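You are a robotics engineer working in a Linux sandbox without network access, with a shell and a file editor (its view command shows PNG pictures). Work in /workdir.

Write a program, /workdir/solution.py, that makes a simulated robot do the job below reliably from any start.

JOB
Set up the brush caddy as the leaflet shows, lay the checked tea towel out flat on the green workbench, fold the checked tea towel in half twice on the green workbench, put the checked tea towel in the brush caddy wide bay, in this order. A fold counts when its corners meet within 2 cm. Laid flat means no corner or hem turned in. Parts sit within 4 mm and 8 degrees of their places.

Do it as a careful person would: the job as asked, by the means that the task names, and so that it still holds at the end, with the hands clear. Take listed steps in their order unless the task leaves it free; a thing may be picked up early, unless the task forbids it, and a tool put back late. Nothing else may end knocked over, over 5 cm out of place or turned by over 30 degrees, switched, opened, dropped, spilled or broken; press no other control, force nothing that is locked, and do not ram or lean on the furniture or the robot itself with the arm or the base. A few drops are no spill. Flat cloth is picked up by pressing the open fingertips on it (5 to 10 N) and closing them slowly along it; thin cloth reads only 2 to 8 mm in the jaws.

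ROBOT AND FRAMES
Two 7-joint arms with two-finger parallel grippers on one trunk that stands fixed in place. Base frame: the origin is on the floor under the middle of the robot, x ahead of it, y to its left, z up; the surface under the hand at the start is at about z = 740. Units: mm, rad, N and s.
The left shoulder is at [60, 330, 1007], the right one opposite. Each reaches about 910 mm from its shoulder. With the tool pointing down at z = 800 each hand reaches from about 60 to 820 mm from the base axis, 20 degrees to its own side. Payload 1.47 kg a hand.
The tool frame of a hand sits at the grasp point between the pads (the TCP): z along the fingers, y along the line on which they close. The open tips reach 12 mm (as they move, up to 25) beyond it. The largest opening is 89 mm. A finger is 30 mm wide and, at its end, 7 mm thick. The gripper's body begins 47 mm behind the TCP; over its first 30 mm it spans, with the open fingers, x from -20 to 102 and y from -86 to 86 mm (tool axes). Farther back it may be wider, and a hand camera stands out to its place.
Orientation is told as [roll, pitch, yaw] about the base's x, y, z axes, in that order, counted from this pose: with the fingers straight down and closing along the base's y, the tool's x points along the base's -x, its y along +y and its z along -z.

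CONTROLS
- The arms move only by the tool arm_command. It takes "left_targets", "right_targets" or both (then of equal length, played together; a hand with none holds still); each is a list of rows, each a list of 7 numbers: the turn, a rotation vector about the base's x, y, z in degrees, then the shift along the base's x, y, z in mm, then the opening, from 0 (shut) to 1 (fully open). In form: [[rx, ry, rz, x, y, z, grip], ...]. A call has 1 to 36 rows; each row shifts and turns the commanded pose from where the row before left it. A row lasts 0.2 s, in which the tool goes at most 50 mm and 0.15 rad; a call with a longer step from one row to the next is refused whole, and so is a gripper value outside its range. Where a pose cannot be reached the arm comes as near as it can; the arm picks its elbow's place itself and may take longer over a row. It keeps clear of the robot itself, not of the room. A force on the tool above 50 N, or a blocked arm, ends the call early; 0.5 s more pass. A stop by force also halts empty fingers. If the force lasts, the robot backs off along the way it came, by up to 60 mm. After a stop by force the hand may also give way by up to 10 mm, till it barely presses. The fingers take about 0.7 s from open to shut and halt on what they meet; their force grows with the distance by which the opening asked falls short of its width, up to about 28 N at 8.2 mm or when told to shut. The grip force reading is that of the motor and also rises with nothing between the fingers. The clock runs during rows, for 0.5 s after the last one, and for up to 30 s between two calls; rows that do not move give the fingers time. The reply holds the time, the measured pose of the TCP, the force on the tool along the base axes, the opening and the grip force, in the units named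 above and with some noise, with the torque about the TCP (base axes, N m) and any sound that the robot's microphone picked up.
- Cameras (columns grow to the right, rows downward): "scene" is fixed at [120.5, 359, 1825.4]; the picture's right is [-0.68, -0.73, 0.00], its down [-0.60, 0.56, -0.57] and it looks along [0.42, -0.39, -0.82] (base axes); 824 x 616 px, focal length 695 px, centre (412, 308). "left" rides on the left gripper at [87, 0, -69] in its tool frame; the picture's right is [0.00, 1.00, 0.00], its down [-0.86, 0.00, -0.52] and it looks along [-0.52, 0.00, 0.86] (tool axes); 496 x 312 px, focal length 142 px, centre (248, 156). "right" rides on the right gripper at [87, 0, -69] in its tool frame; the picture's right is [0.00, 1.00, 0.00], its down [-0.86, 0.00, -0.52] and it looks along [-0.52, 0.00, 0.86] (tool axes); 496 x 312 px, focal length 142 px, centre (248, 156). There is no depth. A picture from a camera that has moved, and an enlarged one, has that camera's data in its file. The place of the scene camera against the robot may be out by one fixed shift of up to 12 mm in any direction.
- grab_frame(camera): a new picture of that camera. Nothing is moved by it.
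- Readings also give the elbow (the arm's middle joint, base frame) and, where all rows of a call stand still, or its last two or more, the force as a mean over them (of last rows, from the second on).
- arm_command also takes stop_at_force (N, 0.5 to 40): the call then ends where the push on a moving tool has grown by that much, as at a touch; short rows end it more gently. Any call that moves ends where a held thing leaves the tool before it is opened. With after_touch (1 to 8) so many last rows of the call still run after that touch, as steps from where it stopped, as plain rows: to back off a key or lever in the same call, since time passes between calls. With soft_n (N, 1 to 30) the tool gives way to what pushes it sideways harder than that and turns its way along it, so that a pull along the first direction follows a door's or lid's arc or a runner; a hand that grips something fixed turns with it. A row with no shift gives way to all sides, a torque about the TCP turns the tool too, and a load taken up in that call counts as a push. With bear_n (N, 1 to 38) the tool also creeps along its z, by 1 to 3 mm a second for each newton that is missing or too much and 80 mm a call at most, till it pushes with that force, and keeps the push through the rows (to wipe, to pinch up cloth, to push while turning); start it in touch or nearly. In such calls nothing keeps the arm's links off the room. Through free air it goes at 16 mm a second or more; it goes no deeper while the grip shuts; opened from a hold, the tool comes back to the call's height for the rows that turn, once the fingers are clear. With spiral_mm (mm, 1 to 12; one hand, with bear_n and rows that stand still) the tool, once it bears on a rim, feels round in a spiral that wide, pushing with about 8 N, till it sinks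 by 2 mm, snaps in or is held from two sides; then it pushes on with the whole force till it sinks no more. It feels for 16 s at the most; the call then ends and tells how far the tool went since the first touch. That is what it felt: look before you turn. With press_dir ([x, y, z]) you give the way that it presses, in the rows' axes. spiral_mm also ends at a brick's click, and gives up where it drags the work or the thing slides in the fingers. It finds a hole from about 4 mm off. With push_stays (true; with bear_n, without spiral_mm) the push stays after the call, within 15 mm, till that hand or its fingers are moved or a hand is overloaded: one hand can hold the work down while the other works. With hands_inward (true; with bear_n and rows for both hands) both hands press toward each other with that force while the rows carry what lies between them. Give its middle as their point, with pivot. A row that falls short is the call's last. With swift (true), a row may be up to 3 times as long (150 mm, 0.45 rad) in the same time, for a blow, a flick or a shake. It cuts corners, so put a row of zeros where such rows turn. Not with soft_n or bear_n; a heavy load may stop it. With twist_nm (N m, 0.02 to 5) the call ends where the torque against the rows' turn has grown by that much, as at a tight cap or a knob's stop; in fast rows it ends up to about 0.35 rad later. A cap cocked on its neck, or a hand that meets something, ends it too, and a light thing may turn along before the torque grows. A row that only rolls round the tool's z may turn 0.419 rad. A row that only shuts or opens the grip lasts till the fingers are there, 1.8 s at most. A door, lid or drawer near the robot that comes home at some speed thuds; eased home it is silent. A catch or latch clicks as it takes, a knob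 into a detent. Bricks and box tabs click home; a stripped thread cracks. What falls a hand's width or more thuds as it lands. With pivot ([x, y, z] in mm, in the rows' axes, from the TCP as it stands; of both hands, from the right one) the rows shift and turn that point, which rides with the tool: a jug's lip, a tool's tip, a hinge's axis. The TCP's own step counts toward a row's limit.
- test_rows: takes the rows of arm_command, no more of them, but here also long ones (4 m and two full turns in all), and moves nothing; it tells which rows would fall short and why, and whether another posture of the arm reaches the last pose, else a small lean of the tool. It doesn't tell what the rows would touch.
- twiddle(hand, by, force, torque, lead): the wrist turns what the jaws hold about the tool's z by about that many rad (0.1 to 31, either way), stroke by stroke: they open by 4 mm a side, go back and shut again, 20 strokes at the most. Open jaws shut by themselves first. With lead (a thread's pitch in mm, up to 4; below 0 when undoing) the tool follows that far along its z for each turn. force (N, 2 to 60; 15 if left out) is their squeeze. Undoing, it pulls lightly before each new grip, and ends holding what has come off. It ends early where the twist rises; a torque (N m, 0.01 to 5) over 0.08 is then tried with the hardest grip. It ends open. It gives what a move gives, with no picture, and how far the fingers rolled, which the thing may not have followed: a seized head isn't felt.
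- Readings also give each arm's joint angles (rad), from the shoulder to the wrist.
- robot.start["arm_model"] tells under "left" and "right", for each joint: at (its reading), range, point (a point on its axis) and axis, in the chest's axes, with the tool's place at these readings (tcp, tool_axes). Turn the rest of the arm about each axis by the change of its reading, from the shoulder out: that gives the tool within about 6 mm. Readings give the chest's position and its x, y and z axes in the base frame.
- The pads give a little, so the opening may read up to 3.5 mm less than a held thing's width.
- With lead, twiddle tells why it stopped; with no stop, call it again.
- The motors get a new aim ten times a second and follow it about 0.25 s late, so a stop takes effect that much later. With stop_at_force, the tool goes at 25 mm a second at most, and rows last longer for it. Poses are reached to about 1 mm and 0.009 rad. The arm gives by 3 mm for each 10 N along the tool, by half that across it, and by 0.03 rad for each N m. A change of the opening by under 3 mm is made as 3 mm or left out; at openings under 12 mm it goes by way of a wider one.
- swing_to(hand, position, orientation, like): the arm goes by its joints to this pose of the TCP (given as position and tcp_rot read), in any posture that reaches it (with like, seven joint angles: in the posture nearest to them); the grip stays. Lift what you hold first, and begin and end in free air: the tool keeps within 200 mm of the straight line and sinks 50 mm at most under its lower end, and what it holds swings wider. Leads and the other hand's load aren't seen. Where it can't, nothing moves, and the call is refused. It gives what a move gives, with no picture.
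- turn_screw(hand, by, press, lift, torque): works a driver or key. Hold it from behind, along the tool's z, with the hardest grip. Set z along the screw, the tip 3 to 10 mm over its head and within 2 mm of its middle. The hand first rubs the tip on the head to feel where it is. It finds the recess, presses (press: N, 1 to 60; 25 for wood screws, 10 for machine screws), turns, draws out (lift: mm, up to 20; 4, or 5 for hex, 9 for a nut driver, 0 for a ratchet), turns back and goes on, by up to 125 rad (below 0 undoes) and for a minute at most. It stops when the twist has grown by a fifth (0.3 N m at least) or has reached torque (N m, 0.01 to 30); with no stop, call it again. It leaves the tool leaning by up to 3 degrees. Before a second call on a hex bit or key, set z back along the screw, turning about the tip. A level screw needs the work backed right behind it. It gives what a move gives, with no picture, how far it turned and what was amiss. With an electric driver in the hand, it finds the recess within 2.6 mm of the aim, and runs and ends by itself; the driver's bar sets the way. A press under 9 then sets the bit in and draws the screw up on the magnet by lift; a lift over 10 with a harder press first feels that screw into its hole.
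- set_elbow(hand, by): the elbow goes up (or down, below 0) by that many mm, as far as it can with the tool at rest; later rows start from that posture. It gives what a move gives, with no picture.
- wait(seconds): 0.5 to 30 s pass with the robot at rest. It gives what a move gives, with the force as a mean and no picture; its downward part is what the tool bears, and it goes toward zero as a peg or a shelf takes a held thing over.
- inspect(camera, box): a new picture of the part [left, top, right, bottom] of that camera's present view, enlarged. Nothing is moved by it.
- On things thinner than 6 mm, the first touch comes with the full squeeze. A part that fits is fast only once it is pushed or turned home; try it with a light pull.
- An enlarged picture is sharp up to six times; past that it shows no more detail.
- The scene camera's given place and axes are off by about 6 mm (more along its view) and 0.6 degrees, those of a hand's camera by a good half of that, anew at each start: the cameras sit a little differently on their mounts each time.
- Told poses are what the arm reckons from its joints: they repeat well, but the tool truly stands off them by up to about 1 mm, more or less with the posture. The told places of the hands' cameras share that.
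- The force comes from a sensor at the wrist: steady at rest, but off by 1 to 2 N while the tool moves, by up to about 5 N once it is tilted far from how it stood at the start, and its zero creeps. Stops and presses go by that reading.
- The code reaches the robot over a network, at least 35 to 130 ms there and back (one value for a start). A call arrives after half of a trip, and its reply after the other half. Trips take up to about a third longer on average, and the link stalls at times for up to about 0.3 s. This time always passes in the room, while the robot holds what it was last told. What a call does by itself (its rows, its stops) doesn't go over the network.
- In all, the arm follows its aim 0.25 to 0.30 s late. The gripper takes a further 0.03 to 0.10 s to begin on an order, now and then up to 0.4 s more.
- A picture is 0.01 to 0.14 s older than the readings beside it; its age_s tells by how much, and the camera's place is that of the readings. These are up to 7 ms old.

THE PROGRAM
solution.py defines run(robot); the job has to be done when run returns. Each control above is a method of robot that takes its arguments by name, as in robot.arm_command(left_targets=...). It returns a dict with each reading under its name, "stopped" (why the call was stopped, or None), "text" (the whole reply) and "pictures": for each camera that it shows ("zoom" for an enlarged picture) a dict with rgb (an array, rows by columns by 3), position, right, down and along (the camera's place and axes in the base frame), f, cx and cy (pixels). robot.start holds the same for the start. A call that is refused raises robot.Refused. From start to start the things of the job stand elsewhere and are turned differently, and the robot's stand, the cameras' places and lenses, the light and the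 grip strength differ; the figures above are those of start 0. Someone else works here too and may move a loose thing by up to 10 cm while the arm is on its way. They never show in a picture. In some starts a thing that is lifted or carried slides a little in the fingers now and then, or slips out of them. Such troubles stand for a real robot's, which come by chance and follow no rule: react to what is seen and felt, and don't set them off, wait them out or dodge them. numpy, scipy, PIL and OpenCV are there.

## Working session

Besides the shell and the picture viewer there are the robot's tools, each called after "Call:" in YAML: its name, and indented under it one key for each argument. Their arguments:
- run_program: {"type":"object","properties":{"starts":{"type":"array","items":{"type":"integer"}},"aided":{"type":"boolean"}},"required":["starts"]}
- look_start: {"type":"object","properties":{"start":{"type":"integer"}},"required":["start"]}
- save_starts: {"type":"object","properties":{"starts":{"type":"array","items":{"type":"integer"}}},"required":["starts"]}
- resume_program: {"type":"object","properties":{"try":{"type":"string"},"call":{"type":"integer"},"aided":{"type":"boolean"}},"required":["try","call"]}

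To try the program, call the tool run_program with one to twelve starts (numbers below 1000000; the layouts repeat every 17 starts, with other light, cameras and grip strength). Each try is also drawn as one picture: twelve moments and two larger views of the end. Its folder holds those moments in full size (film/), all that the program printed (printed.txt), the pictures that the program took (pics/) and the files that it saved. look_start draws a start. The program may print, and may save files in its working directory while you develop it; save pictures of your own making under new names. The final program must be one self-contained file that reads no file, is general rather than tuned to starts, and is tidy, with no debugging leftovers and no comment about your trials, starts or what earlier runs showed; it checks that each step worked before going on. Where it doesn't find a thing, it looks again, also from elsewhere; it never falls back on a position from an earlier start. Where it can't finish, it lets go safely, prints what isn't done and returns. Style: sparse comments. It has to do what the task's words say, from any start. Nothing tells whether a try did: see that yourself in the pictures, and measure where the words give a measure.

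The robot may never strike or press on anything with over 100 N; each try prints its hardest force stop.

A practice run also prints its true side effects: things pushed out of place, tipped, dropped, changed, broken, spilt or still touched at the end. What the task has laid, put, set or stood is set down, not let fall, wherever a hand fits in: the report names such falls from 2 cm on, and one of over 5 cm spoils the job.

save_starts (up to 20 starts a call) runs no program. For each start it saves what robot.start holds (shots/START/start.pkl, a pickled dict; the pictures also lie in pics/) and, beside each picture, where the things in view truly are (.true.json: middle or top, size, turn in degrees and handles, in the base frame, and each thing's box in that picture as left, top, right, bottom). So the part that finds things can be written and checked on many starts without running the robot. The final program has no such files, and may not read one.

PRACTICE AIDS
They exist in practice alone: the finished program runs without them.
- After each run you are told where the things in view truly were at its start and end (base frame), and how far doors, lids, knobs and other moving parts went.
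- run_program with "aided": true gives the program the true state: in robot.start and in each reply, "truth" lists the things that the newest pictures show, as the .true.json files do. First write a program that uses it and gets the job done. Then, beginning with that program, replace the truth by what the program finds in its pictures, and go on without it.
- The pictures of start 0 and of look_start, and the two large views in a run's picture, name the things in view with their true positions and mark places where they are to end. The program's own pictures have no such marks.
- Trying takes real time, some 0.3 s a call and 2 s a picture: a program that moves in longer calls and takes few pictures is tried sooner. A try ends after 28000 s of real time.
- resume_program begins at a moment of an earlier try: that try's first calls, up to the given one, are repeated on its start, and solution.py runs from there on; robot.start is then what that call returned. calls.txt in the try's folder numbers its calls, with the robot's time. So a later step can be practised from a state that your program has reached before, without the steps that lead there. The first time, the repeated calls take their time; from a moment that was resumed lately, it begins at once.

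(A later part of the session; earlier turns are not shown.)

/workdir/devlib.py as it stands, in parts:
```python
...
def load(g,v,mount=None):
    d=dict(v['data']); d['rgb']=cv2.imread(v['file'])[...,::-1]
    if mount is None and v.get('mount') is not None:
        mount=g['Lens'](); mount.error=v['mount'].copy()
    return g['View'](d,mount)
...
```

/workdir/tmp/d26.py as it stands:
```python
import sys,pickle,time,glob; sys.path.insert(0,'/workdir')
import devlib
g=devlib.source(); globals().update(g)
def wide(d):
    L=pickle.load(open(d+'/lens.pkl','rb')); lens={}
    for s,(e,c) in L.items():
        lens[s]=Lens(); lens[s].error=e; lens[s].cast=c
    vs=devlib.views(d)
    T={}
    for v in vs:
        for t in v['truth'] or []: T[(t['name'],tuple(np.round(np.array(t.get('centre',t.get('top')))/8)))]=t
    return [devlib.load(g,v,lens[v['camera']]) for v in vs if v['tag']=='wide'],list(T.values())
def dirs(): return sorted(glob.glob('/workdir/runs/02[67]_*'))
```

```bash
cd /workdir && cat src/40_vantage.py src/45_scene.py src/50_grasp.py src/55_assembly.py; cat exp/a1.py
```

```text
# ---------------------------------------------------------------- taking pictures

CAMERA_AXES = np.array([[0.0, 1, 0], [-0.857, 0, -0.515], [-0.515, 0, 0.857]])
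CRUISE = BENCH + 225


def zoom(hand, points, margin=25.0):
    """An enlarged picture that holds the points."""
    whole = hand.rig.robot.start["pictures"][hand.side]
    size = np.array(whole["rgb"].shape[1::-1])
    local = ((np.array(points) - hand.p) @ hand.R - CAMERA) @ CAMERA_AXES.T
    depth = np.maximum(local[:, 2:], 30)
    pixels, room = size / 2 + whole["f"] * local[:, :2] / depth, margin * whole["f"] / depth
    low, high = (pixels - room).min(0), (pixels + room).max(0)
    box = size * np.clip(((high - low) / size).max(), 0.2, 1)
    corner = np.clip((low + high - box) / 2, 0, size - box)
    return hand.picture([*corner, *(corner + box)])


def panorama(hand):
    """Four pictures that cover what the fingers leave free."""
    return [hand.picture([u, v, u + 149, v + 94]) for u in (100, 247) for v in (0, 90)]


def eye_at(eye, R):
    return np.asarray(eye, float) - R @ CAMERA, R


def look_down(hand, target, distance, yaw, slant=0):
    """Takes the camera over the target, slanted as little from the given slant as its reach needs."""
    axis = at(-perp(direction(hand.bearing(target))), 0)
    for angle in sorted(range(-30, 55, 6), key=lambda a: abs(a - slant)):
        lean = turn(axis, angle)
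        p, R = eye_at(target + lean @ UP * distance, lean @ tool(yaw, -10))
        p[2] = max(p[2], CRUISE)
        if hand.reaches(p, R):
            return hand.travel(p, R)
    raise Failed("the camera cannot get there")


def calibrate(hand, caddy, far_views):
    """Learns how the camera sits from pictures of the caddy's holes and pegs; returns the caddy."""
    lens, rims = hand.lens, joined(Caddy.HOLE_RIMS, Caddy.PEG_RIMS)
    target, views, marks = caddy.point([95, 0, 25]), [], []
    for off, slant in ((90, 0), (180, 0), (180, 24), (270, 0)):
        look_down(hand, target, 260, hand.bearing(target) + off, slant)
        views.append(zoom(hand, caddy.point(grid([45, 150], [-90, 90], 25)), 8))
        x = slide(views[-1:], lambda x, view: Caddy(*x).carry(rims), np.r_[caddy.xy, caddy.yaw], 14)
        marks.append(views[-1].project(Caddy(*x).point(rims[0])))

    def contours(x, view):
        lens.error = x[4:]
        return Caddy(*x[:4]).carry(rims)

    def misses(x):
        shapes = [contours(x, view)[0] for view in views]
        return np.r_[np.ravel([view.project(points) - mark for view, points, mark in zip(views, shapes, marks)]) / 15,
                     (x - guess) / spread]

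    guess = np.r_[caddy.xy, caddy.yaw, 0, lens.error]
    spread = np.r_[20, 20, 5, 1, [0.006] * 3, [3.5] * 3]
    x, _ = refine(views, contours, least_squares(misses, guess, x_scale=spread).x, spread, (3, 3, 2, 1.2))
    x, _ = refine(views + far_views, contours, x, spread, (4, 3, 2, 1.2))
    x, share = refine(views, contours, x, spread / 1000, (1.2,))
    log("CAL", hand.side, x[:4], np.degrees(x[4:7]) * 10, x[7:], share)  # DEV
    lens.error = x[4:] if share > 0.6 else guess[4:]
    if share <= 0.6:
        raise Failed("the caddy is not where it was seen")
    return Caddy(*x[:4])


# ---------------------------------------------------------------- the scene

class Scene:
    """Where the things are, as last seen."""
    LOW, HIGH = (170, -680), (900, 330)

    def __init__(self, rig):
        self.rig = rig
        self.caddy = self.board = self.leaflet = self.heap = None
        self.loose = []
        self.calibrated = set()
        self.surveys = 0

    def park(self, hand):
        p = hand.chain.shoulder + [300, np.sign(hand.chain.shoulder[1]) * 110, 90]
        if norm(hand.p - p) > 20:
            hand.move(hand.leaning(at(hand.p, max(hand.p[2], CRUISE)), hand.R, hand.p))
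            hand.travel(p, tool(hand.bearing(p) + 180))

    def use(self, hand):
        self.park(self.rig.left if hand is self.rig.right else self.rig.right)
        return hand

    def wide_views(self):
        """Pictures of the bench from several places, a little different each time."""
        left, right = self.rig.left, self.rig.right
        jog = at(35 * direction(137 * self.surveys), 0) * (self.surveys > 0)
        self.surveys += 1
        views = {left: [], right: []}
        TRUTH["tag"] = "wide"  # DEV
        for hand, eye, R in ((left, (520, 130, 470), tool(180, -15)), (right, (470, -330, 470), tool(180, -13)),
                             (right, (520, -330, 470), tool(180, -42)), (right, (290, -70, 400), tool(-20, 10))):
            self.use(hand).travel(*hand.leaning(*eye_at(eye + BENCH * UP + jog, R), eye + BENCH * UP))
            views[hand] += panorama(hand) if R[2, 2] < -0.9 else [hand.picture([100, 0, 396, 186])]
        TRUTH["tag"] = ""  # DEV
        for hand in views:
            hand.lens.cast = bench_cast(views[hand])
        return views

    def find(self, kind, space, least):
        fits = [(score, *thing.fitted(space.views)) for score, thing in kind.candidates(space, 3) if score > least]
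        if not fits:
            return None
        score, thing, share = max(fits, key=lambda fit: fit[0] * (fit[2] + 0.1))
        log("FIND", kind.__name__, score, share, thing.xy, thing.yaw)  # DEV
        return thing

    def survey(self):
        """Finds everything but the small parts; returns what it saw."""
        views = self.wide_views()
        every = sum(views.values(), [])
        self.caddy = self.find(Caddy, Space(every, self.LOW, self.HIGH), 0.2)
        if self.caddy is None:
            raise Failed("the caddy is not to be seen")
        for hand in (self.rig.right, self.rig.left):
            if hand not in self.calibrated:
                self.caddy = calibrate(self.use(hand), self.caddy, views[hand])
                self.calibrated.add(hand)
        space = Space(every, self.LOW, self.HIGH)
        self.caddy = self.caddy.fitted(every, 2.0, 1.0, 0.3)[0] if self.surveys > 1 else self.caddy
        self.board = self.find(Board, space, 0.12) or self.board
        behind = (self.board or self.caddy).xy[0] + 50
        self.leaflet = self.find(Leaflet, Space(every, (behind, -800), (1000, 330)), 0.3) or self.leaflet
        plan = Plan(views[self.rig.right][:4], (220, -750), (730, 50), BENCH + 10)
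        self.heap = Cloth(plan, ~np.any([thing.covers(plan.xy, 12) for thing in self.furniture()], 0))
        return space

    def furniture(self):
        return [thing for thing in (self.caddy, self.board, self.leaflet) if thing]

    def floor(self, point):
        for thing in (self.caddy, self.board):
            if thing and thing.covers(point):
                return BENCH + thing.SOLID[0][4]
        return BENCH

    def settled(self, rod):
        """The rod set level on what is under it, if it is nearly so."""
        axis = UP if rod.upright else at(rod.axis, 0)
        level = rod.placed(rod.centre + (self.floor(rod.centre) - rod.floor) * UP, axis)
        return level if norm(level.centre - rod.centre) < 8 and norm(level.axis - rod.axis) < 0.15 else rod

    def find_parts(self, space, kind, count, taken):
        """The likeliest parts of a kind that are not where other things are."""
        if kind is HANDLE:
            handle = self.find(Handle, space, 0.1)
            if handle:
                handle.rise = self.floor(handle.centre) - BENCH
            return [handle.fitted(space.views, 2.0)[0]] if handle else []
        hidden = (35 if kind.length > 100 else 0, 0)
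        fits = [rod.fitted(space.views, hidden=hidden if rod.upright else (0, 0)) for rod in kind.candidates(space, count + 2)]
        found = []
        for rod, sure in sorted(fits, key=lambda fit: -fit[1]):
            printed = self.leaflet and self.leaflet.covers(rod.centre, -5)
            if sure > 0.17 and not printed and all(norm((rod.centre - other.centre)[:2]) > 20 for other in found + taken):
                found.append(self.settled(rod))
                log("PART", kind.name, sure, rod.centre, rod.axis * 100, true_miss(found[-1]))  # DEV
        return found[:count]

    def blocks(self, things):
        """The obstacles that the furniture, the towel and the given things make."""
        blocks = [b for thing in self.furniture() + things for b in thing.blocks()]
        if self.heap.found:
            inside = ndimage.distance_transform_edt(self.heap.mask)[::12, ::12]
            for xy, depth in zip(self.heap.plan.xy[::12, ::12][inside > 4], inside[inside > 4]):
                if all(clearance(at(xy, BENCH)[None], np.array(rod.blocks())) > 8 for rod in self.loose if not rod.upright):
                    blocks.append(block(xy, (0, 0), BENCH + min(depth, 35), radius=4))
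        return np.array(blocks)


# ---------------------------------------------------------------- planning grasps

SPARE = 12.0
HOVER = 48.0


def gripper(opening):
    """Points on the fingers, the body, the camera and the wrist, in the tool frame."""
    half = opening / 2
    profile = np.vstack([[(half, TIP), (half + 7, TIP), (half + 7, 14), (half + 13, 12), (half + 13, 0)],
                         np.linspace((half + 13, -18), (52 + 0.43 * opening, -40 - 0.26 * opening), 6)])
    return np.vstack([[(x, side * y, z) for x in (-15, -5, 5, 15) for side in (-1, 1) for y, z in profile],
                      grid(np.linspace(-28, 28, 6), np.linspace(-53, 53, 11), -47),
                      grid(np.linspace(38, 102, 7), np.linspace(-25, 25, 5), -55), grid(102, [-25, 0, 25], [-70, -85]),
                      grid([-38, 38], np.linspace(-53, 53, 8), [-75, -100, -125]),
                      *[circle(50, z, 12) for z in range(-150, -260, -25)]])


def clearance(points, blocks):
    """The least distance between a set of points and the blocks."""
    offset = points[..., None, :2] - blocks[:, :2]
    ahead = offset[..., 0] * blocks[:, 4] + offset[..., 1] * blocks[:, 5]
    along = np.abs(ahead) - blocks[:, 2]
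    across = np.abs(offset[..., 1] * blocks[:, 4] - offset[..., 0] * blocks[:, 5]) - blocks[:, 3]
    flat = np.hypot(np.maximum(along, 0), np.maximum(across, 0)) + np.minimum(np.maximum(along, across), 0) - blocks[:, 6]
    over = (points[..., None, 2] - blocks[:, 7] - ahead * blocks[:, 8]) / np.hypot(1, blocks[:, 8])
    gaps = np.where((flat > 0) & (over > 0), np.hypot(flat, over), np.maximum(flat, over))
    return gaps.min((-1, -2), initial=100)


def posed(points, poses):
    return np.array([p + points @ R.T for p, R in poses])


def stances(thing, hold, blocks):
    """The poses with which the open gripper can have a hold on a thing, each with a cost, the roomiest first."""
    poses = [(thing.centre + frame @ hold[1], frame @ hold[2]) for frame in thing.frames()]
    points = posed(gripper(thing.width + SPARE), poses)
    near = np.linalg.norm(blocks[:, :2] - thing.centre[:2], axis=1) < 260 + blocks[:, 2:4].max(1)
    gaps = clearance(points, blocks[near & (blocks[:, 7] > max(thing.floor + 1, points[..., 2].min() - 11))])
    found = [(max(0, 11 - gap) ** 2 / 8, pose) for gap, pose, low in zip(gaps, poses, points[..., 2].min(1))
             if gap > 2 and low > thing.floor + 2 and pose[1][2, 2] < (-0.68 if thing.upright else -0.5)]
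    return sorted(found, key=lambda stance: stance[0])


def best_stance(hand, found, rise, blocks):
    """The cheapest of the stances that a hand can take and rise from."""
    def cost(stance):
        p, R = stance[1]
        return (stance[0] + ((norm(p[:2] - hand.chain.shoulder[:2]) - 470) / 170) ** 2
                + (wrap(split_pose(R)[1] - hand.bearing(p) + 180) / 140) ** 2)

    for stance in sorted(found, key=cost):
        p, R = stance[1]
        if abs(wrap(split_pose(R)[1] - hand.bearing(p))) < 12 or norm(p - 250 * R[:, 2] - hand.chain.shoulder) > 760:
            continue
        q = hand.chain.solve(p + rise * UP, R)
        q = hand.chain.solve(p, R) if q is not None else None
        if q is not None and abs(q[5]) > 0.25:
            joints = hand.chain.forward(q)[2]
            if clearance(np.linspace(joints[3], joints[5], 8), blocks) > 65:
                return cost(stance), stance[1]
    return np.inf, None


class Move:
    """Which hand takes a part where, and with what poses."""

    def __init__(self, cost, hand, part, pick, goal, place):
        self.cost, self.hand, self.part, self.pick, self.goal, self.place = cost, hand, part, pick, goal, place


def plan_move(hands, part, goal, depth, blocks):
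    """The cheapest way to take a part to a goal that is entered from depth above; None if there is none."""
    best = None
    for hold in sorted(part.holds(), key=lambda hold: hold[0]):
        if best and hold[0] + 1 > best.cost:
            break
        places = stances(goal, hold, blocks)
        picks = places and stances(part, hold, blocks)
        if not picks or best and hold[0] + picks[0][0] + places[0][0] + 1 > best.cost:
            continue
        for hand in hands:
            first, pick = best_stance(hand, picks, HOVER, blocks)
            second, place = best_stance(hand, places if pick else [], max(HOVER, depth + SPARE), blocks)
            if place and (best is None or hold[0] + first + second < best.cost):
                best = Move(hold[0] + first + second, hand, part, pick, goal, place)
    return best


# ---------------------------------------------------------------- setting up the caddy

# The leaflet's steps: a part, the place of its foot in the caddy and how deep it goes in.
STEPS = ([(tube, (Caddy.PEGS, v, Caddy.FLOOR), 14) for tube, v in zip(TUBES, Caddy.ROW)]
         + [(brush, (Caddy.PEGS, v, Caddy.PEG_TOP), 61) for brush, v in zip(BRUSHES, Caddy.ROW)]
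         + [(STICK, (Caddy.HOLES, v, Caddy.FLOOR), 20) for v in Caddy.ROW]
         + [(HANDLE, (Caddy.SLOT, 0, Caddy.FLOOR), 33)])


def shift_between(old, new):
    """The level motion (p, R) that takes a thing to where it is seen now."""
    swing = new.yaw - old.yaw if isinstance(old, Flat) else 0 if old.upright else heading(new.axis) - heading(old.axis)
    R = turn(UP, swing)
    a, b = (thing.point([0, 0, 0]) if isinstance(thing, Flat) else thing.head if thing.upright else thing.centre
            for thing in (old, new))
    return at(b - R @ a, 0), R


def shifted(pose, motion):
    return motion[0] + motion[1] @ pose[0], motion[1] @ pose[1]


class Assembly:
    def __init__(self, scene):
        self.scene, self.hands = scene, list(scene.rig.hands.values())
        self.done = []
        self.load = None

    def seat(self, step):
        return step[0].standing(self.scene.caddy, step[1])

    def blocks(self, but=None):
        return self.scene.blocks([self.seat(step) for step in self.done] + [part for part in self.scene.loose if part is not but])

    def take_stock(self):
        scene = self.scene
        space = scene.survey()
        kinds = [step[0] for step in STEPS if step not in self.done]
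        scene.loose = []
        for kind in dict.fromkeys(kinds):
            scene.loose += scene.find_parts(space, kind, kinds.count(kind), [self.seat(step) for step in self.done] + scene.loose)

    def carry(self, hand, goal, blocks, load=np.zeros((0, 3))):
        """Up, across and down to a pose, as low as the things on the way allow."""
        points, best = np.vstack([gripper(hand.opening if len(load) else hand.grip), load]), None
        foot = load[np.argmin(load @ hand.R[2])] if len(load) else np.zeros(3)
        for z in np.arange(BENCH + 90, BENCH + 330, 20):
            tops = [(p, R) if p[2] >= z else hand.leaning(at(p, z), R, at(p, z) + R @ foot) for p, R in ((hand.p, hand.R), goal)]
            across = hand.path(*tops, speed=15, spin=5)[len(hand.path(tops[0], speed=15, spin=5)) - 1:]
            gap = clearance(posed(points, across), blocks[blocks[:, 7] > z - 190]).min()
            if best is None or gap > best[0] + 1:
                best = gap, tops
            if gap > 14:
                break
        log("CARRY", z, best[0])  # DEV
        if norm(best[1][0][0] - hand.p) > 2:
            hand.move(best[1][0])
        hand.travel(*best[1][1])
        hand.move(goal, speed=30)

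    def holds(self, hand, part):
        return part.width - 4.5 < hand.opening < part.width + 3

    def pick(self, move):
        """Grips a part where a close look shows it; returns it as it sits in the tool frame."""
        hand, part = self.scene.use(move.hand), move.part
        hand.grip = part.width + SPARE
        self.carry(hand, (move.pick[0] + HOVER * UP, move.pick[1]), self.blocks())
        TRUTH["tag"] = "pick"  # DEV
        view = zoom(hand, part.hull())
        if isinstance(part, Handle):
            seen, sure = part.fitted([view], 3.0, 1.0, 0.3)
        else:
            seen, sure = part.fitted([view], 7.0, 1.0, 0.3, (35 * (part.upright and part.length > 100), 0))
        log("PICK", part.name, sure, seen.centre - part.centre, seen.axis * 100, true_miss(seen))  # DEV
        note(kind="pick", part=part, seen=seen)  # DEV
        if sure < 0.2:
            raise Failed(f"the {part.name} is no longer there")
        p, R = shifted(move.pick, shift_between(part, seen))
        hand.move((p + 32 * UP, R))
        if hand.move(p, stop_at_force=4):
            hand.move(p + HOVER * UP)
            raise Failed(f"something is in the way of the {part.name}")
        self.load = hand
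        hand.set_grip(max(part.width - 9, 0))
        if not self.holds(hand, part):
            self.let_go(hand, part)
            raise Failed(f"the fingers missed the {part.name}")
        hand.move(p + HOVER * UP, speed=20)
        return move.pick[1].T @ -move.pick[0], move.pick[1].T

    def let_go(self, hand, part):
        hand.set_grip(part.width + SPARE, 2)
        self.load = None
        hand.move(hand.p + HOVER * UP, speed=25)

    def put(self, move, depth, into_tool):
        hand, scene, held = move.hand, self.scene, move.part
        above = (max(depth, 14) + SPARE) * UP
        load = into_tool[0] + held.hull() @ into_tool[1].T
        planned = scene.caddy
        self.carry(hand, (move.place[0] + above, move.place[1]), self.blocks(held), load)
        for attempt in range(3):
            if not self.holds(hand, held):
                self.load = None
                raise Failed(f"the {held.name} slipped out")
            TRUTH["tag"] = "put"  # DEV
            view = zoom(hand, move.goal.centre * [1, 1, 0] + grid([-70, 70], [-70, 70], BENCH + 25), 10)
            caddy, share = scene.caddy.fitted([view], 3.0, 1.0, 0.3)
            nominal = held.moved(*into_tool).moved(hand.p, hand.R)
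            log("PUT", held.name, share, caddy.xy - scene.caddy.xy, caddy.yaw - scene.caddy.yaw, true_miss(nominal))  # DEV
            note(kind="put", caddy=caddy, before=scene.caddy, nominal=nominal)  # DEV
            if share < 0.15:
                raise Failed("the caddy is no longer there")
            scene.caddy = caddy
            p, R = shifted(move.place, shift_between(planned, caddy))
            hand.move((p + (depth + 5) * UP, R))
            hand.move(p - 6 * UP, stop_at_force=3)
            log("SHORT", hand.p - p)  # DEV
            if depth and hand.p[2] - p[2] > depth / 2:
                hand.play([hand.row()] * 3, bear_n=5, spiral_mm=4, press_dir=[0, 0, -1])
                log("SPIRAL", hand.p - p)  # DEV
                hand.move(at(hand.p, p[2] - 6), stop_at_force=3)
            if hand.p[2] - p[2] < max(depth / 3, 6):
                self.let_go(hand, held)
                return move.goal.moved(*shift_between(planned, caddy))
            hand.move(at(hand.p, p[2]) + above)
        raise Failed(f"the {held.name} does not go in")

    def moves(self, part, step):
        """A way to its seat: straight there, or else by way of the bay, where it can be gripped anew."""
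        caddy, blocks, seat, depth = self.scene.caddy, self.blocks(part), self.seat(step), step[2]
        direct = plan_move(self.hands, part, seat, depth, blocks)
        if direct or isinstance(part, Handle):
            return direct and (direct.cost, direct, depth)
        middle = caddy.point([Caddy.BAY, 0, Caddy.FLOOR])
        rests = [part.placed(middle + part.length / 2 * UP)]
        for yaw in (180, 270, 90, 225, 135) if not part.upright else ():
            axis = at(direction(caddy.yaw + yaw), 0)
            rests.append(part.placed(middle + part.radius * UP - (70 - part.length / 2) * axis, axis))
        for rest in rests:
            first = plan_move(self.hands, part, rest, 0, blocks)
            second = first and plan_move(self.hands, rest, seat, depth, blocks)
            if second:
                return 10 + first.cost + second.cost, first, 0
        return None

    def seated(self, hand, step):
        seat = self.seat(step)
        TRUTH["tag"] = "check"  # DEV
        view = zoom(hand, seat.hull())
        if isinstance(seat, Handle):
            seen, sure = seat.fitted([view], 2.0, 1.0, 4.0)
        else:
            seen, sure = seat.fitted([view], 3.0, 4.0, 4.0, (step[2] * (not seat.bore), 0))
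        log("CHECK", seat.name, sure, seen.centre - seat.centre, seen.axis * 100, true_miss(seat))  # DEV
        note(kind="check", seat=seat, seen=seen)  # DEV
        return sure > 0.15 and norm(seen.centre - seat.centre) < 7

    def do(self, step):
        scene = self.scene
        for _ in range(3):
            ways = [way for way in (self.moves(part, step) for part in scene.loose if part.name == step[0].name) if way]
            if not ways:
                raise Failed(f"no {step[0].name} is in sight and in reach")
            _, move, depth = min(ways, key=lambda way: way[0])
            log("MOVE", step[0].name, move.hand.side, move.cost, depth)  # DEV
            rest = self.put(move, depth, self.pick(move))
            scene.loose.remove(move.part)
            if depth:
                if not self.seated(move.hand, step):
                    raise Failed(f"the {step[0].name} does not sit right")
                return
            scene.loose.append(rest)
        raise Failed(f"the {step[0].name} cannot be brought to its place")

    def run(self):
        self.take_stock()
        for step in STEPS:
            self.do(step)
            self.done.append(step)


def run(robot):
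    rig=Rig(robot); S=Scene(rig); A=Assembly(S)
    try: A.run()
    except Exception as e:
        import traceback
        print("FAILED",repr(e)); log("FAILED",repr(e)); log(traceback.format_exc())
    rig.picture('scene')
```

```bash
cd /workdir && cat src/60_towel_seen.py src/70_towel.py; cat exp/c2.py exp/t10.py; cat tmp/c2.py
```

```text
# ---------------------------------------------------------------- seeing the towel

class Plan:
    """Pictures laid out on a level plane at 1 mm a pixel; rows run along -x and columns along -y."""

    def __init__(self, views, low, high, z):
        self.origin = np.array(high, float)
        rows, cols = np.ceil(self.origin - low).astype(int)
        self.xy = self.origin - np.stack(np.mgrid[:rows, :cols], -1)
        points = np.concatenate([self.xy, np.full((rows, cols, 1), z)], -1)
        total, weight = np.zeros((rows, cols, 3), np.float32), np.zeros((rows, cols), np.float32)
        for view in views:
            uv = view.project(points).astype(np.float32)
            border = np.minimum(uv, np.float32([view.width - 1, view.height - 1]) - uv).min(-1)
            w = np.clip(border / 10, 0, 1)
            total += w[..., None] * cv2.remap(view.rgb, uv[..., 0], uv[..., 1], cv2.INTER_LINEAR)
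            weight += w
        self.seen = weight > 0.05
        self.rgb = total / np.maximum(weight, 1e-3)[..., None]

    def sample(self, image, xy):
        index = self.origin - np.asarray(xy, float)
        return ndimage.map_coordinates(image, [index[..., 0], index[..., 1]], order=1, mode="nearest")


def disc(radius):
    return cv2.getStructuringElement(cv2.MORPH_ELLIPSE, (2 * radius + 1,) * 2)


def fit_line(points):
    centre = points.mean(0)
    _, s, vt = np.linalg.svd(points - centre, full_matrices=False)
    along = vt[0] * np.sign(vt[0] @ (points[-1] - points[0]))
    return centre, along, s[1] / np.sqrt(len(points))


def crossing(p, u, q, v):
    return p + u * np.linalg.solve(np.array([u, -v]).T, q - p)[0]


class Corner:
    def __init__(self, tip, hems, score):
        self.tip, self.hems, self.score = tip, hems, score
        self.inward = unit(hems[0] + hems[1])


class Cloth:
    """The towel as seen from above: its outline and the corners that lie free."""

    def __init__(self, plan, allowed):
        self.plan = plan
        green, self.blue = chroma(cv2.GaussianBlur(plan.rgb, (0, 0), 0.8))
        allowed = allowed & plan.seen
        bench = allowed & (green > 0.6 * np.percentile(green[allowed], 70))
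        level, cast = np.median(green[bench]), np.median(self.blue[bench])
        self.grey = np.log(cv2.GaussianBlur(plan.rgb[..., 0], (0, 0), 0.8) + 6)
        checks = self.blue - ndimage.median_filter(self.blue[::4, ::4], 9).repeat(4, 0).repeat(4, 1)[
            :green.shape[0], :green.shape[1]] > 0.22
        mask = allowed & (green < 0.42 * level) & (self.blue > cast - 0.75)
        mask = cv2.morphologyEx(np.uint8(mask), cv2.MORPH_OPEN, disc(2))
        labels, n = ndimage.label(cv2.morphologyEx(mask, cv2.MORPH_CLOSE, disc(2)))
        votes = np.bincount(labels[checks & (ndimage.binary_erosion(mask, iterations=3))], minlength=n + 1)
        votes[0] = 0
        self.found = votes.max() > 150
        if not self.found:
            return
        self.mask = ndimage.binary_fill_holes(labels == votes.argmax())
        self.area = float(self.mask.sum())
        self.centre = plan.xy[self.mask].mean(0)
        self.outline = self.trace()
        self.corners = self.find_corners()

    def trace(self):
        """The outline, anticlockwise, a point each millimetre."""
        contour = max(cv2.findContours(np.uint8(self.mask), cv2.RETR_EXTERNAL, cv2.CHAIN_APPROX_NONE)[0], key=len)
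        points = ndimage.gaussian_filter1d(self.plan.origin - contour[:, 0, ::-1], 1.5, axis=0, mode="wrap")
        if cv2.contourArea(np.float32(points), True) < 0:
            points = points[::-1]
        points = np.vstack([points, points[:1]])
        run = np.r_[0, np.cumsum(np.linalg.norm(np.diff(points, axis=0), axis=1))]
        steps = np.arange(0, run[-1], 1.0)
        return np.stack([np.interp(steps, run, points[:, 0]), np.interp(steps, run, points[:, 1])], 1)

    def weave(self, tip, hems, size=30):
        """How well the checks near a corner run along its two hems, from -1 to 1."""
        a, b = np.mgrid[3:size + 3, 3:size + 3]
        patch = self.plan.sample(self.grey, tip + a[..., None] * hems[0] + b[..., None] * hems[1])
        slope = np.gradient(patch, axis=0) + 1j * np.gradient(patch, axis=1)
        return float(np.real(slope ** 4 / (np.abs(slope) ** 2 + 1e-9)).sum() / (np.abs(slope) ** 2).sum())

    def find_corners(self):
        line, n = self.outline, len(self.outline)
        before, after = line - np.roll(line, 12, 0), np.roll(line, -12, 0) - line
        bend = np.degrees(np.arctan2(before[:, 0] * after[:, 1] - before[:, 1] * after[:, 0], (before * after).sum(1)))
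        corners = []
        for i in np.flatnonzero((bend > 50) & (bend == ndimage.maximum_filter1d(bend, 25, mode="wrap"))):
            (p, u, e0), (q, v, e1) = (fit_line(line[(i + s * np.arange(4, 30)) % n]) for s in (1, -1))
            angle = np.degrees(np.arccos(u @ v))
            if not 45 < angle < 130:
                continue
            tip = crossing(p, u, q, v)
            score = self.weave(tip, (u, v)) - abs(angle - 90) / 70 - 0.2 * (e0 + e1) - max(0, norm(tip - line[i]) - 3) / 12
            corners.append(Corner(tip if norm(tip - line[i]) < 6 else line[i], (u, v), score))
        return sorted(corners, key=lambda c: -c.score)

    def corner_near(self, xy, within):
        near = [c for c in self.corners if norm(c.tip - xy) < within]
        return max(near, key=lambda c: c.score - norm(c.tip - xy) / (2 * within)) if near else None

    def point(self, way):
        """The tip that lies farthest that way, and the direction from it into the cloth."""
        tip = self.outline[np.argmax(self.outline @ way)]
        corner = self.corner_near(tip, 12)
        if corner and corner.score > -0.4:
            return corner.tip, corner.inward
        return tip, unit(self.plan.xy[self.mask & (np.linalg.norm(self.plan.xy - tip, axis=-1) < 45)].mean(0) - tip)

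    def farthest_from(self, xy):
        return self.outline[np.argmax(np.linalg.norm(self.outline - xy, axis=1))]



# ---------------------------------------------------------------- handling the towel

INSET = 25


class Towel:
    """Works in the free part of the bench, between the caddy and the right wall."""

    def __init__(self, rig, front, wall, caddy_end, back, top):
        self.rig, self.left, self.right = rig, rig.left, rig.right
        self.front, self.wall, self.side, self.back, self.top = front, wall, caddy_end, back, top
        self.home = np.array([max(front + 35, min(back - 330, 310)), min(caddy_end - 55, -300)])
        self.low = top + 26

    def look(self, xy=None, height=470, yaw=180):
        hand = self.right
        centre = self.home + [150, -220] if xy is None else xy
        R = tool(yaw, -13)
        p = at(centre, self.top + height) - R @ CAMERA
        if hand.p[2] < self.top + 160:
            hand.move(hand.pose(at(hand.p, self.top + 160), hand.yaw))
        hand.move((p, R), grip=FULL_OPENING)
        views = [hand.picture([u, v, u + 149, v + 94]) for u in (100, 247) for v in (0, 90)]
        plan = Plan(views, (self.front - 10, self.wall + 15), (min(self.home[0] + 440, self.back + 40), self.side + 10), self.top + 2)
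        cloth = Cloth(plan, (np.abs(plan.xy[..., 0] - (self.front + self.back + 3) / 2) < (self.back - self.front - 3) / 2) & (plan.xy[..., 1] < self.side - 3))
        note_cloth(cloth)  # DEV
        return cloth

    def pinch(self, hand, xy, yaw, inward):
        """Gathers a ridge of cloth between the fingertips, which stay level; after a miss, farther inward."""
        yaw = hand.allows(xy, yaw)
        for pitch in sorted(range(-45, 46, 3), key=abs):
            R = tool(yaw, pitch)
            if hand.reaches(at(xy, self.low - 6), R) and hand.reaches(at(xy, self.low + 100), R):
                break
        xy = xy + inward * min(abs(pitch), 7)
        above = at(xy, self.low + 100)
        hand.move((above, R), grip=46)
        if hand is self.right and not -0.1 < hand.q[2] < 0.8:
            hand.swing(above, R, 0.4)
        for deeper, opening in ((0, 46), (9, 56)):
            goal = at(xy + deeper * inward, self.low + 9)
            hand.move(goal, grip=opening)
            if norm(hand.p - goal) > 6 and hand.p[2] > self.low + 30:
                raise Failed("the towel is out of reach")
            hand.shift([0, 0, -22], stop_at_force=2.5)
            hand.play([hand.row()] * 2 + hand.grip_rows(0, 6) + [hand.row()], bear_n=7, press_dir=[0, 0, -1])
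            log("PINCH", hand.side, xy, yaw, pitch, hand.opening, hand.p[2])  # DEV
            if hand.opening > 0.5:
                return
            hand.play([hand.row(20 * UP)] + hand.grip_rows(56))
        raise Failed("the fingers missed the towel")

    def pinch_corner(self, hand, tip, inward):
        self.pinch(hand, tip + INSET * inward, heading(-inward), inward)

    def release(self, *hands, smooth=False):
        """Sets the pinches down; the opening fingers may smooth them out."""
        for hand in hands if smooth else ():
            hand.shift([0, 0, self.low - 8 - hand.p[2]], speed=20, stop_at_force=2.5)
            hand.play([hand.row()] + hand.grip_rows(46, 4) + [hand.row()], bear_n=3, press_dir=[0, 0, -1])
        self.rig.play({h: h.grip_rows(46, 1 if smooth else 3) + h.rows(h.p + 20 * UP, h.pose(h.p + 100 * UP, h.yaw))
                       for h in hands})

    def park_left(self):
        hand = self.left
        hand.move(hand.pose(at(hand.p + [40, 60, 0], max(hand.p[2], self.top + 250)), hand.yaw),
                  hand.pose([400, 20, self.top + 320], 110))

    def shake(self, hands, times=3, by=110):
        self.rig.play({h: [h.row([0, 0, by]), h.row([0, 0, -by])] * times + [h.row()] * 3 for h in hands}, swift=True)

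    def stretch(self, span, x, z, yaws):
        """Lifts what both hands hold and draws it taut along y; returns the span."""
        left, right, y = self.left, self.right, self.home[1]
        apart = unit(at(right.p - left.p, 0))
        lift = [(h.p + [0, 0, 110] + s * 12 * apart, h.yaw) for h, s in ((left, 1), (right, -1))]
        self.rig.together(lift, ((at((x, y), z), yaws[0]), (at((x, y - span + 40), z), yaws[1])))
        self.rig.play({left: left.rows(left.pose(left.p, yaws[0], 125)),
                       right: right.rows((right.p, right.pose(right.p - [0, 70, 0], yaws[1], 125)[1]))})
        if not right.shift([0, -110, 0], speed=20, stop_at_force=3):
            raise Failed("the towel slipped out")
        right.shift([0, 8, 0])
        log("SPAN", norm(left.p - right.p))  # DEV
        return norm(left.p - right.p)

    def lay_kite(self, corner):
        """Hangs the towel from one corner and lays it out with that corner where the left hand can take it."""
        hand = self.right
        self.pinch_corner(hand, corner.tip, corner.inward)
        way, end = direction(103), self.home - [0, 10]
        end[0] = np.clip(self.left.chain.shoulder[0] + np.sqrt(max(775 ** 2 - (330 - end[1]) ** 2, 0)), end[0] + 15, 390)
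        hand.move(at(hand.p, self.top + 200), hand.pose(at(end - 330 * way, self.top + 440), 105, 125))
        self.shake([hand])
        hand.move(hand.pose(at(end - 420 * way, self.top + 430), 105), hand.pose(at(end - 370 * way, self.top + 385), 105),
                  hand.pose(at(end - 30 * way, self.low + 25), 105), hand.pose(at(end, self.low + 4), 105), speed=40)
        self.release(hand, smooth=True)

    def lay_triangle(self, cloth):
        """Hangs the kite from its head and a hem near its tail, so that a side corner comes to lie free."""
        left, right = self.left, self.right
        tip, inward = cloth.point(direction(105))
        tail = cloth.farthest_from(tip)
        i = np.argmin(np.linalg.norm(cloth.outline - tail, axis=1))
        p, along, _ = fit_line(cloth.outline[(i + np.arange(60, 90)) % len(cloth.outline)])
        p = p + 16 * perp(along)
        log("KITE", tip, tail, norm(tail - tip), p)  # DEV
        self.pinch(right, p, heading(tip - p), perp(along))
        self.pinch(left, tip + INSET * inward, float(np.clip(heading(-inward) % 360, 95, 120)), inward)
        x, y = self.home
        span = self.stretch(360, x + 100, self.top + 300, (95, 90))
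        self.shake([left, right])
        note_air(self)  # DEV
        room = min(left.farthest(y, self.top + 110, 100) - x, 220)
        swing = np.degrees(np.arcsin((260 - room) / 250))
        stops = []
        for ahead, angle, heights in ((20, 0, (290, 290)), (20 + room / 2, swing * 0.6, (185, 170)), (room, swing, (100, 35))):
            a, flat = np.array([x + ahead, y]), np.sqrt(span ** 2 - (heights[0] - heights[1]) ** 2) - 4
            stops.append(((at(a, self.top + heights[0]), 92 + angle),
                          (at(a + flat * direction(angle - 90), self.top + heights[1]), 90 + angle)))
        self.rig.together(*stops, speed=40)
        self.release(right)

    def take_side_corner(self):
        a = self.left.p[:2]
        cloth = self.look(a + [-70, -250], 330, 215)
        tip, inward = cloth.point(unit(perp(cloth.farthest_from(a) - a)) * -1)
        if not 100 < norm(tip - a) < 320:
            raise Failed("no corner came free")
        self.pinch_corner(self.right, tip, inward)

    def take_near_corners(self, cloth):
        for hand, angle in ((self.right, 225), (self.left, 135)):
            self.pinch_corner(hand, *cloth.point(direction(angle)))

    def pair(self, span, ahead, height, yaw):
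        x, y = self.home
        return (at((x + ahead, y), self.top + height), 180 - yaw), (at((x + ahead, y - span), self.top + height), 180 + yaw)

    def hang(self):
        span = self.stretch(265, self.home[0] + 110, self.top + 335, (115, 245))
        self.shake([self.left, self.right])
        note_air(self)  # DEV
        return span

    def lay_toward(self, span):
        """Lays the hanging towel out with the held hem near the robot."""
        room = min(self.left.farthest(self.home[1], self.top + 315, 115), self.back - 35, self.home[0] + 300) - self.home[0]
        log("ROOM", room)  # DEV
        self.rig.together(self.pair(span, room, 320, 65), self.pair(span, 25, 55, 55), self.pair(span, 0, 32, 50), speed=40)
        self.release(self.right, self.left, smooth=True)
        self.park_left()

    def lay_away(self, span):
        """Lays it out with the free hem near the robot."""
        room = min(self.left.farthest(self.home[1], self.top + 35, 95), self.back - 70, self.home[0] + 290) - self.home[0]
        log("ROOM", room)  # DEV
        self.rig.together(self.pair(span, 0, 325, 70), self.pair(span, room - 10, 325 - room, 85),
                          self.pair(span, room, 35, 85), speed=40)
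        self.release(self.right, self.left)
        self.park_left()

    def fold_across(self, cloth):
        """Lifts the towel by the middles of its side hems and lays both halves down together."""
        far_left, near_left, near_right, far_right = (cloth.point(direction(a))[0] for a in (45, 135, 225, 315))
        middles = (far_left + near_left) / 2, (far_right + near_right) / 2
        across = unit(middles[1] - middles[0])
        self.pinch(self.right, middles[1] - 18 * across, heading(across), -across)
        self.pinch(self.left, middles[0] + 18 * across, heading(-across), across)
        span = self.stretch(norm(middles[1] - middles[0]) - 15, self.home[0] + 150, self.top + 200, (90, 270))
        note_air(self)  # DEV
        self.rig.together(self.pair(span, 165, 190, 90), self.pair(span, 15, 45, 90), self.pair(span, 0, 30, 90), speed=30)
        self.release(self.right, self.left)
        self.park_left()

    def fold_along(self, cloth):
        """Lifts the strip by its middle and lays both halves down together."""
        hand = self.right
        centre, size, angle = cv2.minAreaRect(np.float32(cloth.outline))
        centre, along = np.array(centre), direction(angle + 90 * (size[1] > size[0]))
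        along *= np.sign(along[1])
        self.pinch(hand, centre, heading(perp(along)), np.zeros(2))
        hand.move(at(centre, self.top + 120), at(centre - 60 * along, self.top + 205), speed=25)
        self.rig.wait(1)
        note_air(self)  # DEV
        hand.move(at(centre + 90 * along, self.top + 50), at(centre + 110 * along, self.top + 32), speed=30)
        self.release(hand)

    def let_go(self):
        for hand in (self.right, self.left):
            if hand.grip == 0 and hand.p[2] > self.low + 30:
                hand.move(hand.pose(at(hand.p, self.low + 15), hand.yaw))
        self.release(*[h for h in (self.right, self.left) if h.p[2] < self.low + 100 or h.grip == 0] or [self.right])
        self.park_left()


def which(robot):
    import os
    return int(os.getcwd().split('start')[-1])
def site(rig):
    import json,glob
    T={}
    for f in glob.glob('/workdir/shots/%d/pics/*.true.json'%(which(0)%17)):
        for t in json.load(open(f))['things']: T[t['name']]=t
    t=T['green workbench']['top']; c=T['brush caddy']
    L=json.load(open('/workdir/exp/leaf.json')).get(str(which(0)%17)); back=t[0]-395+420
    if L:
        a=np.radians(L[2]); back=L[0]-97-abs(210*np.cos(a))*(1 if L[2]>-90 else -1)*0+(-210*np.cos(a) if L[2]>-90 else 210*np.cos(a)*0.3)
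    log('BACK',back)
    return Towel(rig,t[0]-395,t[1]-595,c['centre'][1]-160,back,740)
def run(robot):
    rig=Rig(robot); T=site(rig)
    T.park_left()
    for n in range(2):
      try:
        cl=T.look()
        good=[c for c in cl.corners if c.score>-0.4] or cl.corners[:1]
        T.lay_kite(min(good,key=lambda c:c.tip[1]))
        T.lay_triangle(T.look())
        T.take_side_corner()
        T.lay_away(T.hang())
        T.take_near_corners(T.look())
        T.lay_toward(T.hang())
        T.fold_across(T.look())
        T.fold_along(T.look())
        T.look()
        return
      except Failed as e:
        log("Error",e); T.let_go()
        if rig.reply['clock']>110: return
import sys; sys.path.insert(0,'/workdir/tmp')
from d26 import *
import re
data=[]
for d in sorted(glob.glob('/workdir/runs/026_*')):
    L=pickle.load(open(d+'/lens.pkl','rb')); vs=devlib.views(d); cal={}
    for l in open(d+'/log.txt'):
        if l.startswith('CAL'): cal[l.split()[1]]=eval(re.search(r'\[.*?\]',l).group())
    for s in cal:
        lens=Lens(); lens.error=L[s][0]
        V=[devlib.load(g,v,lens) for v in vs[12:20] if v['camera']==s]
        rims=joined(Caddy.HOLE_RIMS,Caddy.PEG_RIMS)
        x,q=refine(V,lambda x,v:Caddy(*x).carry(rims),cal[s],[1,1,1,1],(1.2,))
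        data+=[(v,Caddy(*x)) for v in V]
own={id(v):c for v,c in data}; V=[v for v,c in data]
def test(name,f,guess):
    x,q=refine(V,lambda x,v:own[id(v)].carry(f(x)),guess,[3]*len(guess),(2,1.5,1.2)); print(name,x.round(2),round(q,2))

test('end outer',lambda x:outline([(x[0],-95,x[1]),(x[0],95,x[1])],5),[155,29])
test('side outer',lambda x:joined(outline([(0,x[0],x[1]),(150,x[0],x[1])],5),outline([(0,-x[0],x[1]),(150,-x[0],x[1])],5)),[100,29])
for sg in (1,-1):
  test('strip in',lambda x:outline([(x[0],90,x[1]),(x[0],-90,x[1])],5,sg),[104,28])
  test('strip out',lambda x:outline([(x[0],-90,x[1]),(x[0],90,x[1])],5,sg),[150,28])
  test('strip sides',lambda x:joined(outline([(147,x[0],x[1]),(107,x[0],x[1])],5,sg),outline([(107,-x[0],x[1]),(147,-x[0],x[1])],5,sg)),[95,28])
def jaws(x):
    u,gap,w,a,b,z=x; out=[]
    for sv in (-1,1):
        for su in (-1,1):
            lo,hi=sorted([u+su*gap,u+su*(gap+w)]); c,d=sorted([sv*a,sv*b])
            out+=[line(np.array([hi,c+1,z]),np.array([hi,d-1,z]),4,1),line(np.array([lo,d-1,z]),np.array([lo,c+1,z]),4,1),line(np.array([hi-.5,d,z]),np.array([lo+.5,d,z]),2,1),line(np.array([lo+.5,c,z]),np.array([hi-.5,c,z]),2,1)]
    return joined(*out)
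test('jaws',jaws,[45.3,3.8,3,82,97,41])
ims=[]
for k in (0,3):
    v,c=data[8*4+k]; x,q=refine(V,lambda x,v:own[id(v)].carry(jaws(x)),[45.3,3.8,3,82,97,41],[3]*6,(2,1.5,1.2)); im=devlib.draw(v,c.carry(jaws(x)),s=6)
    for sv in (-1,1):
        p=(v.project(c.point([45,sv*88,35]))*6).astype(int); im2=cv2.copyMakeBorder(im,200,200,200,200,0); ims.append(im2[p[1]:p[1]+400,p[0]:p[0]+400])
cv2.imwrite('/workdir/tmp/m.png',np.hstack(ims))
```

```bash
cd /workdir && python3 - <<'E'
import json,glob
T={}
for f in glob.glob('shots/13/pics/*.true.json'):
    for t in json.load(open(f))['things']: T[t['name']]=t
for k,t in T.items(): print(k,{a:b for a,b in t.items() if a not in('name','box')})
E
tail -32 runs/028_start13/log.txt | cut -c1-260; echo; tail -14 runs/028_start3/log.txt | cut -c1-260
```

```text
brush caddy {'centre': [430.0, -126.0, 760.0], 'size': [310.0, 200.0, 40.0], 'yaw': 87.0, 'tilt': 0, 'foot_top_z': [740.0, 780.0]}
caddy handle {'centre': [681.0, -160.0, 791.0], 'size': [190.0, 6.0, 90.0], 'yaw': -90.0, 'tilt': 0, 'foot_top_z': [746.0, 836.0]}
red tube {'centre': [593.0, -33.0, 783.0], 'size': [30.0, 29.0, 75.0], 'yaw': -90.0, 'tilt': 0, 'foot_top_z': [746.0, 821.0]}
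red stencil brush {'centre': [647.0, -83.0, 811.0], 'size': [18.0, 18.0, 130.0], 'yaw': -90.0, 'tilt': 0, 'foot_top_z': [746.0, 876.0]}
paste stick {'centre': [603.0, -383.0, 781.0], 'size': [25.0, 25.0, 82.0], 'yaw': 27.0, 'tilt': 0, 'foot_top_z': [740.0, 822.0]}
yellow tube {'centre': [647.0, -231.0, 783.0], 'size': [30.0, 29.0, 75.0], 'yaw': -91.0, 'tilt': 0, 'foot_top_z': [746.0, 821.0]}
yellow stencil brush {'centre': [647.0, 17.0, 811.0], 'size': [18.0, 18.0, 130.0], 'yaw': -90.0, 'tilt': 0, 'foot_top_z': [746.0, 876.0]}
blue tube {'centre': [593.0, 17.0, 783.0], 'size': [30.0, 29.0, 75.0], 'yaw': -90.0, 'tilt': 0, 'foot_top_z': [746.0, 821.0]}
blue stencil brush {'centre': [647.0, -33.0, 811.0], 'size': [18.0, 18.0, 130.0], 'yaw': -90.0, 'tilt': 0, 'foot_top_z': [746.0, 876.0]}
checked tea towel {'centre': [566.0, -444.0, 762.0], 'corners': [[523.0, -346.0, 750.0], [550.0, -545.0, 741.0], [629.0, -458.0, 782.0], [559.0, -327.0, 741.0]], 'top_z': 804.0, 'own_corners': [[559.0, -327.0, 741.0], [524.0, -436.0, 741.0], [550.0, -545.0, 741.0], [552.0, -392.0, 774.0]], 'lies_open': 0.18}
green workbench {'top': [698.0, -348.0, 740.0], 'size': [1190.0, 790.0], 'yaw': -90.0}
brush caddy wide bay {'top': [427.0, -181.0, 748.0], 'size': [188.0, 188.0], 'yaw': 87.0}
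brush board {'centre': [633.0, -108.0, 758.0], 'size': [300.0, 125.0, 36.0], 'yaw': -90.0, 'tilt': 0, 'foot_top_z': [740.0, 776.0]}
small yellow t-shirt {'centre': [569.0, 387.0, 772.0], 'corners': [[488.0, 324.0, 742.0], [638.0, 306.0, 744.0], [656.0, 440.0, 742.0], [529.0, 492.0, 749.0]], 'top_z': 856.0, 'own_corners': [[478.0, 357.0, 746.0], [565.0, 349.0, 742.0], [643.0, 316.0, 743.0], [537.0, 482.0, 741.0]], 'lies_open': 0.23, 'neck': [658.0, 433.0, 747.0]}
MOVE handle right 8.7 33
CARRY 950.0 33.86
   . 313.7 rt354 r 2 [375.7, 0.4, 949.8] y-90 l0 j3 0.1 F [0.0, -0.5, 0.5] g 17.6 0.1  
   . 316.7 rt356 r 8 [679.3, -189.8, 951.0] y-90 l0 j3 -0.1 F [0.0, -0.2, 0.2] g 17.6 0.1  
   . 318.5 rt358 r 2 [681.0, -191.3, 893.9] y-91 l0 j3 -0.1 F [0.0, -0.2, 0.1] g 17.6 0.0  
PICK handle 0.8 [0.3, -0.2, 0.0] [0.0, 0.0, 100.0] miss [0.4, -0.6, -0.2] tilt 0 yaw -90.0
   . 319.4 rt359 r 1 [680.2, -190.8, 880.0] y-90 l0 j3 -0.1 F [0.0, -0.4, 0.5] g 17.6 0.1  
   . 321.4 rt361 r 1 [680.5, -190.4, 846.6] y-90 l0 j3 -0.1 F [0.0, -0.1, 0.1] g 17.6 0.0 {'stop_at_force': 4} 
   . 322.6 rt362 r 2 [680.2, -190.5, 847.0] y-90 l0 j3 -0.1 F [0.3, -0.3, 0.2] g 6.0 27.0  
   . 323.8 rt364 r 3 [680.3, -190.6, 895.2] y-90 l0 j3 -0.1 F [0.1, -0.3, -0.1] g 6.0 27.3  
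CARRY 930.0 14.02
   . 325.8 rt366 r 1 [680.0, -190.4, 929.0] y-90 l0 j3 -0.1 F [-0.1, -0.4, -0.1] g 6.0 26.6  
   . 329.6 rt371 r 12 [402.4, -81.6, 930.7] y177 l0 j3 -0.1 F [0.2, -0.5, -0.2] g 6.0 27.6  
   . 330.6 rt373 r 2 [400.6, -79.6, 894.9] y177 l0 j3 -0.0 F [0.2, -0.7, -0.5] g 6.0 27.6  
PUT handle 0.26 [-0.7, -0.1] -0.37 miss [0.8, -0.1, 0.5] tilt 0 yaw 177.0
   . 331.5 rt375 r 1 [401.1, -81.3, 887.5] y177 l0 j3 -0.0 F [0.3, -0.2, 0.1] g 6.0 27.4  
   . 333.2 rt378 r 1 [400.8, -80.4, 870.3] y177 l0 j3 -0.0 F [-0.2, 0.1, 0.5] g 6.0 27.8 {'stop_at_force': 3} stopped in row 1 (right hand): the force on the tool changed by as much as was asked; the commanded pose now lies on the row's line, as far along as t
SHORT [0.1, 0.3, 20.8]
   . 350.4 rt406 r 3 [398.4, -76.8, 864.1] y176 l3 j3 -0.0 F [-0.9, -4.9, 6.7] g 6.0 26.9 {'bear_n': 5, 'spiral_mm': 4, 'press_dir': [0, 0, -1]} the right tool went since the first touch: [-3.2, 3.4, -6.0]
SPIRAL [-2.3, 3.9, 14.6]
   . 351.3 rt408 r 1 [398.3, -76.6, 864.0] y176 l3 j3 -0.0 F [0.5, -2.9, 2.2] g 6.0 27.4 {'stop_at_force': 3} stopped in row 1 (right hand): the force on the tool changed by as much as was asked; the commanded pose now lies on the row's line, as far along as t
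   . 352.3 rt410 r 1 [398.2, -73.7, 894.6] y176 l3 j3 -0.0 F [0.2, -0.3, 0.0] g 6.0 26.7  
PUT handle 0.22 [-2.3, 4.9] 1.4 miss [0.7, -0.1, 0.9] tilt 6 yaw 176.0
   . 353.2 rt412 r 1 [397.1, -77.2, 887.3] y178 l0 j3 -0.0 F [0.2, -0.2, 0.3] g 6.0 27.3  
   . 354.2 rt413 r 1 [397.1, -77.0, 886.4] y178 l0 j3 -0.0 F [-0.1, -0.2, 0.0] g 6.0 27.7 {'stop_at_force': 3} stopped in row 1 (right hand): the force on the tool changed by as much as was asked; the commanded pose now lies on the row's line, as far along as 
SHORT [-0.1, -0.5, 36.9]
   . 362.2 rt426 r 3 [392.7, -77.1, 848.8] y177 l4 j3 0.0 F [0.0, -0.2, 0.4] g 6.0 27.4 {'bear_n': 5, 'spiral_mm': 4, 'press_dir': [0, 0, -1]} the right tool went since the first touch: [-4.3, -0.2, -26.5] | stopped in row 3 (right hand): it sank and bears aga
SPIRAL [-4.5, -0.6, -0.7]
   . 363.2 rt427 r 1 [392.7, -77.0, 848.8] y177 l4 j3 0.0 F [-0.2, 0.0, 0.4] g 6.0 27.3 {'stop_at_force': 3} stopped in row 1 (right hand): the force on the tool changed by as much as was asked; the commanded pose now lies on the row's line, as far along as th
   . 365.1 rt429 r 3 [392.7, -77.0, 848.7] y177 l4 j3 0.0 F [0.2, -0.3, 0.1] g 17.6 0.0  
   . 366.1 rt430 r 2 [392.7, -77.0, 897.2] y177 l4 j3 0.0 F [-0.3, -0.3, 0.2] g 17.6 0.1  
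CHECK handle 0.71 [3.8, -0.9, 0.1] [0.0, 0.0, 100.0] miss [3.2, 0.4, 0.0] tilt 0 yaw 177.0

   . 364.6 rt438 r 1 [577.0, -108.2, 845.5] y-90 l0 j3 0.3 F [0.2, 0.0, -0.1] g 17.9 0.0 {'stop_at_force': 4} 
   . 365.8 rt439 r 2 [577.0, -108.2, 845.6] y-90 l0 j3 0.3 F [0.2, -0.1, -0.3] g 6.1 27.1  
   . 367.0 rt440 r 3 [576.9, -109.1, 894.1] y-90 l0 j3 0.3 F [0.2, -0.5, -0.1] g 6.1 26.8  
CARRY 1010.0 15.49
   . 368.6 rt443 r 3 [576.6, -108.9, 1009.0] y-90 l0 j3 0.3 F [0.0, -0.4, -0.7] g 6.1 27.0  
   . 371.6 rt446 r 12 [368.0, -157.1, 1009.7] y-179 l0 j3 0.3 F [0.1, -0.1, -0.5] g 6.1 27.4  
   . 373.0 rt448 r 4 [367.1, -157.0, 895.9] y-178 l0 j3 0.4 F [0.2, -0.6, 0.0] g 6.1 27.0  
PUT handle 0.32 [1.1, 0.4] -0.21 miss [0.4, -0.3, -1.7] tilt 1 yaw -178.0
   . 373.8 rt450 r 1 [368.5, -157.3, 887.4] y-179 l0 j3 0.4 F [0.3, -0.3, 0.1] g 6.1 27.6  
   . 376.2 rt454 r 1 [368.5, -156.4, 850.8] y-179 l0 j3 0.4 F [0.1, -0.6, -0.2] g 6.1 27.1 {'stop_at_force': 3} stopped in row 1 (right hand): the force on the tool changed by as much as was asked; the commanded pose now lies on the row's line, as far along as
SHORT [0.1, 0.4, 1.3]
   . 377.8 rt455 r 3 [368.8, -156.4, 850.9] y-179 l0 j3 0.4 F [0.1, -0.7, -0.3] g 17.9 0.1  
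   . 378.8 rt456 r 2 [367.9, -156.3, 899.1] y-179 l0 j3 0.4 F [0.1, 0.0, -0.2] g 17.9 0.1  
CHECK handle 0.87 [-1.1, -0.8, -1.1] [0.0, 0.0, 100.0] miss [-0.6, 0.5, 0.0] tilt 0 yaw -179.0
```

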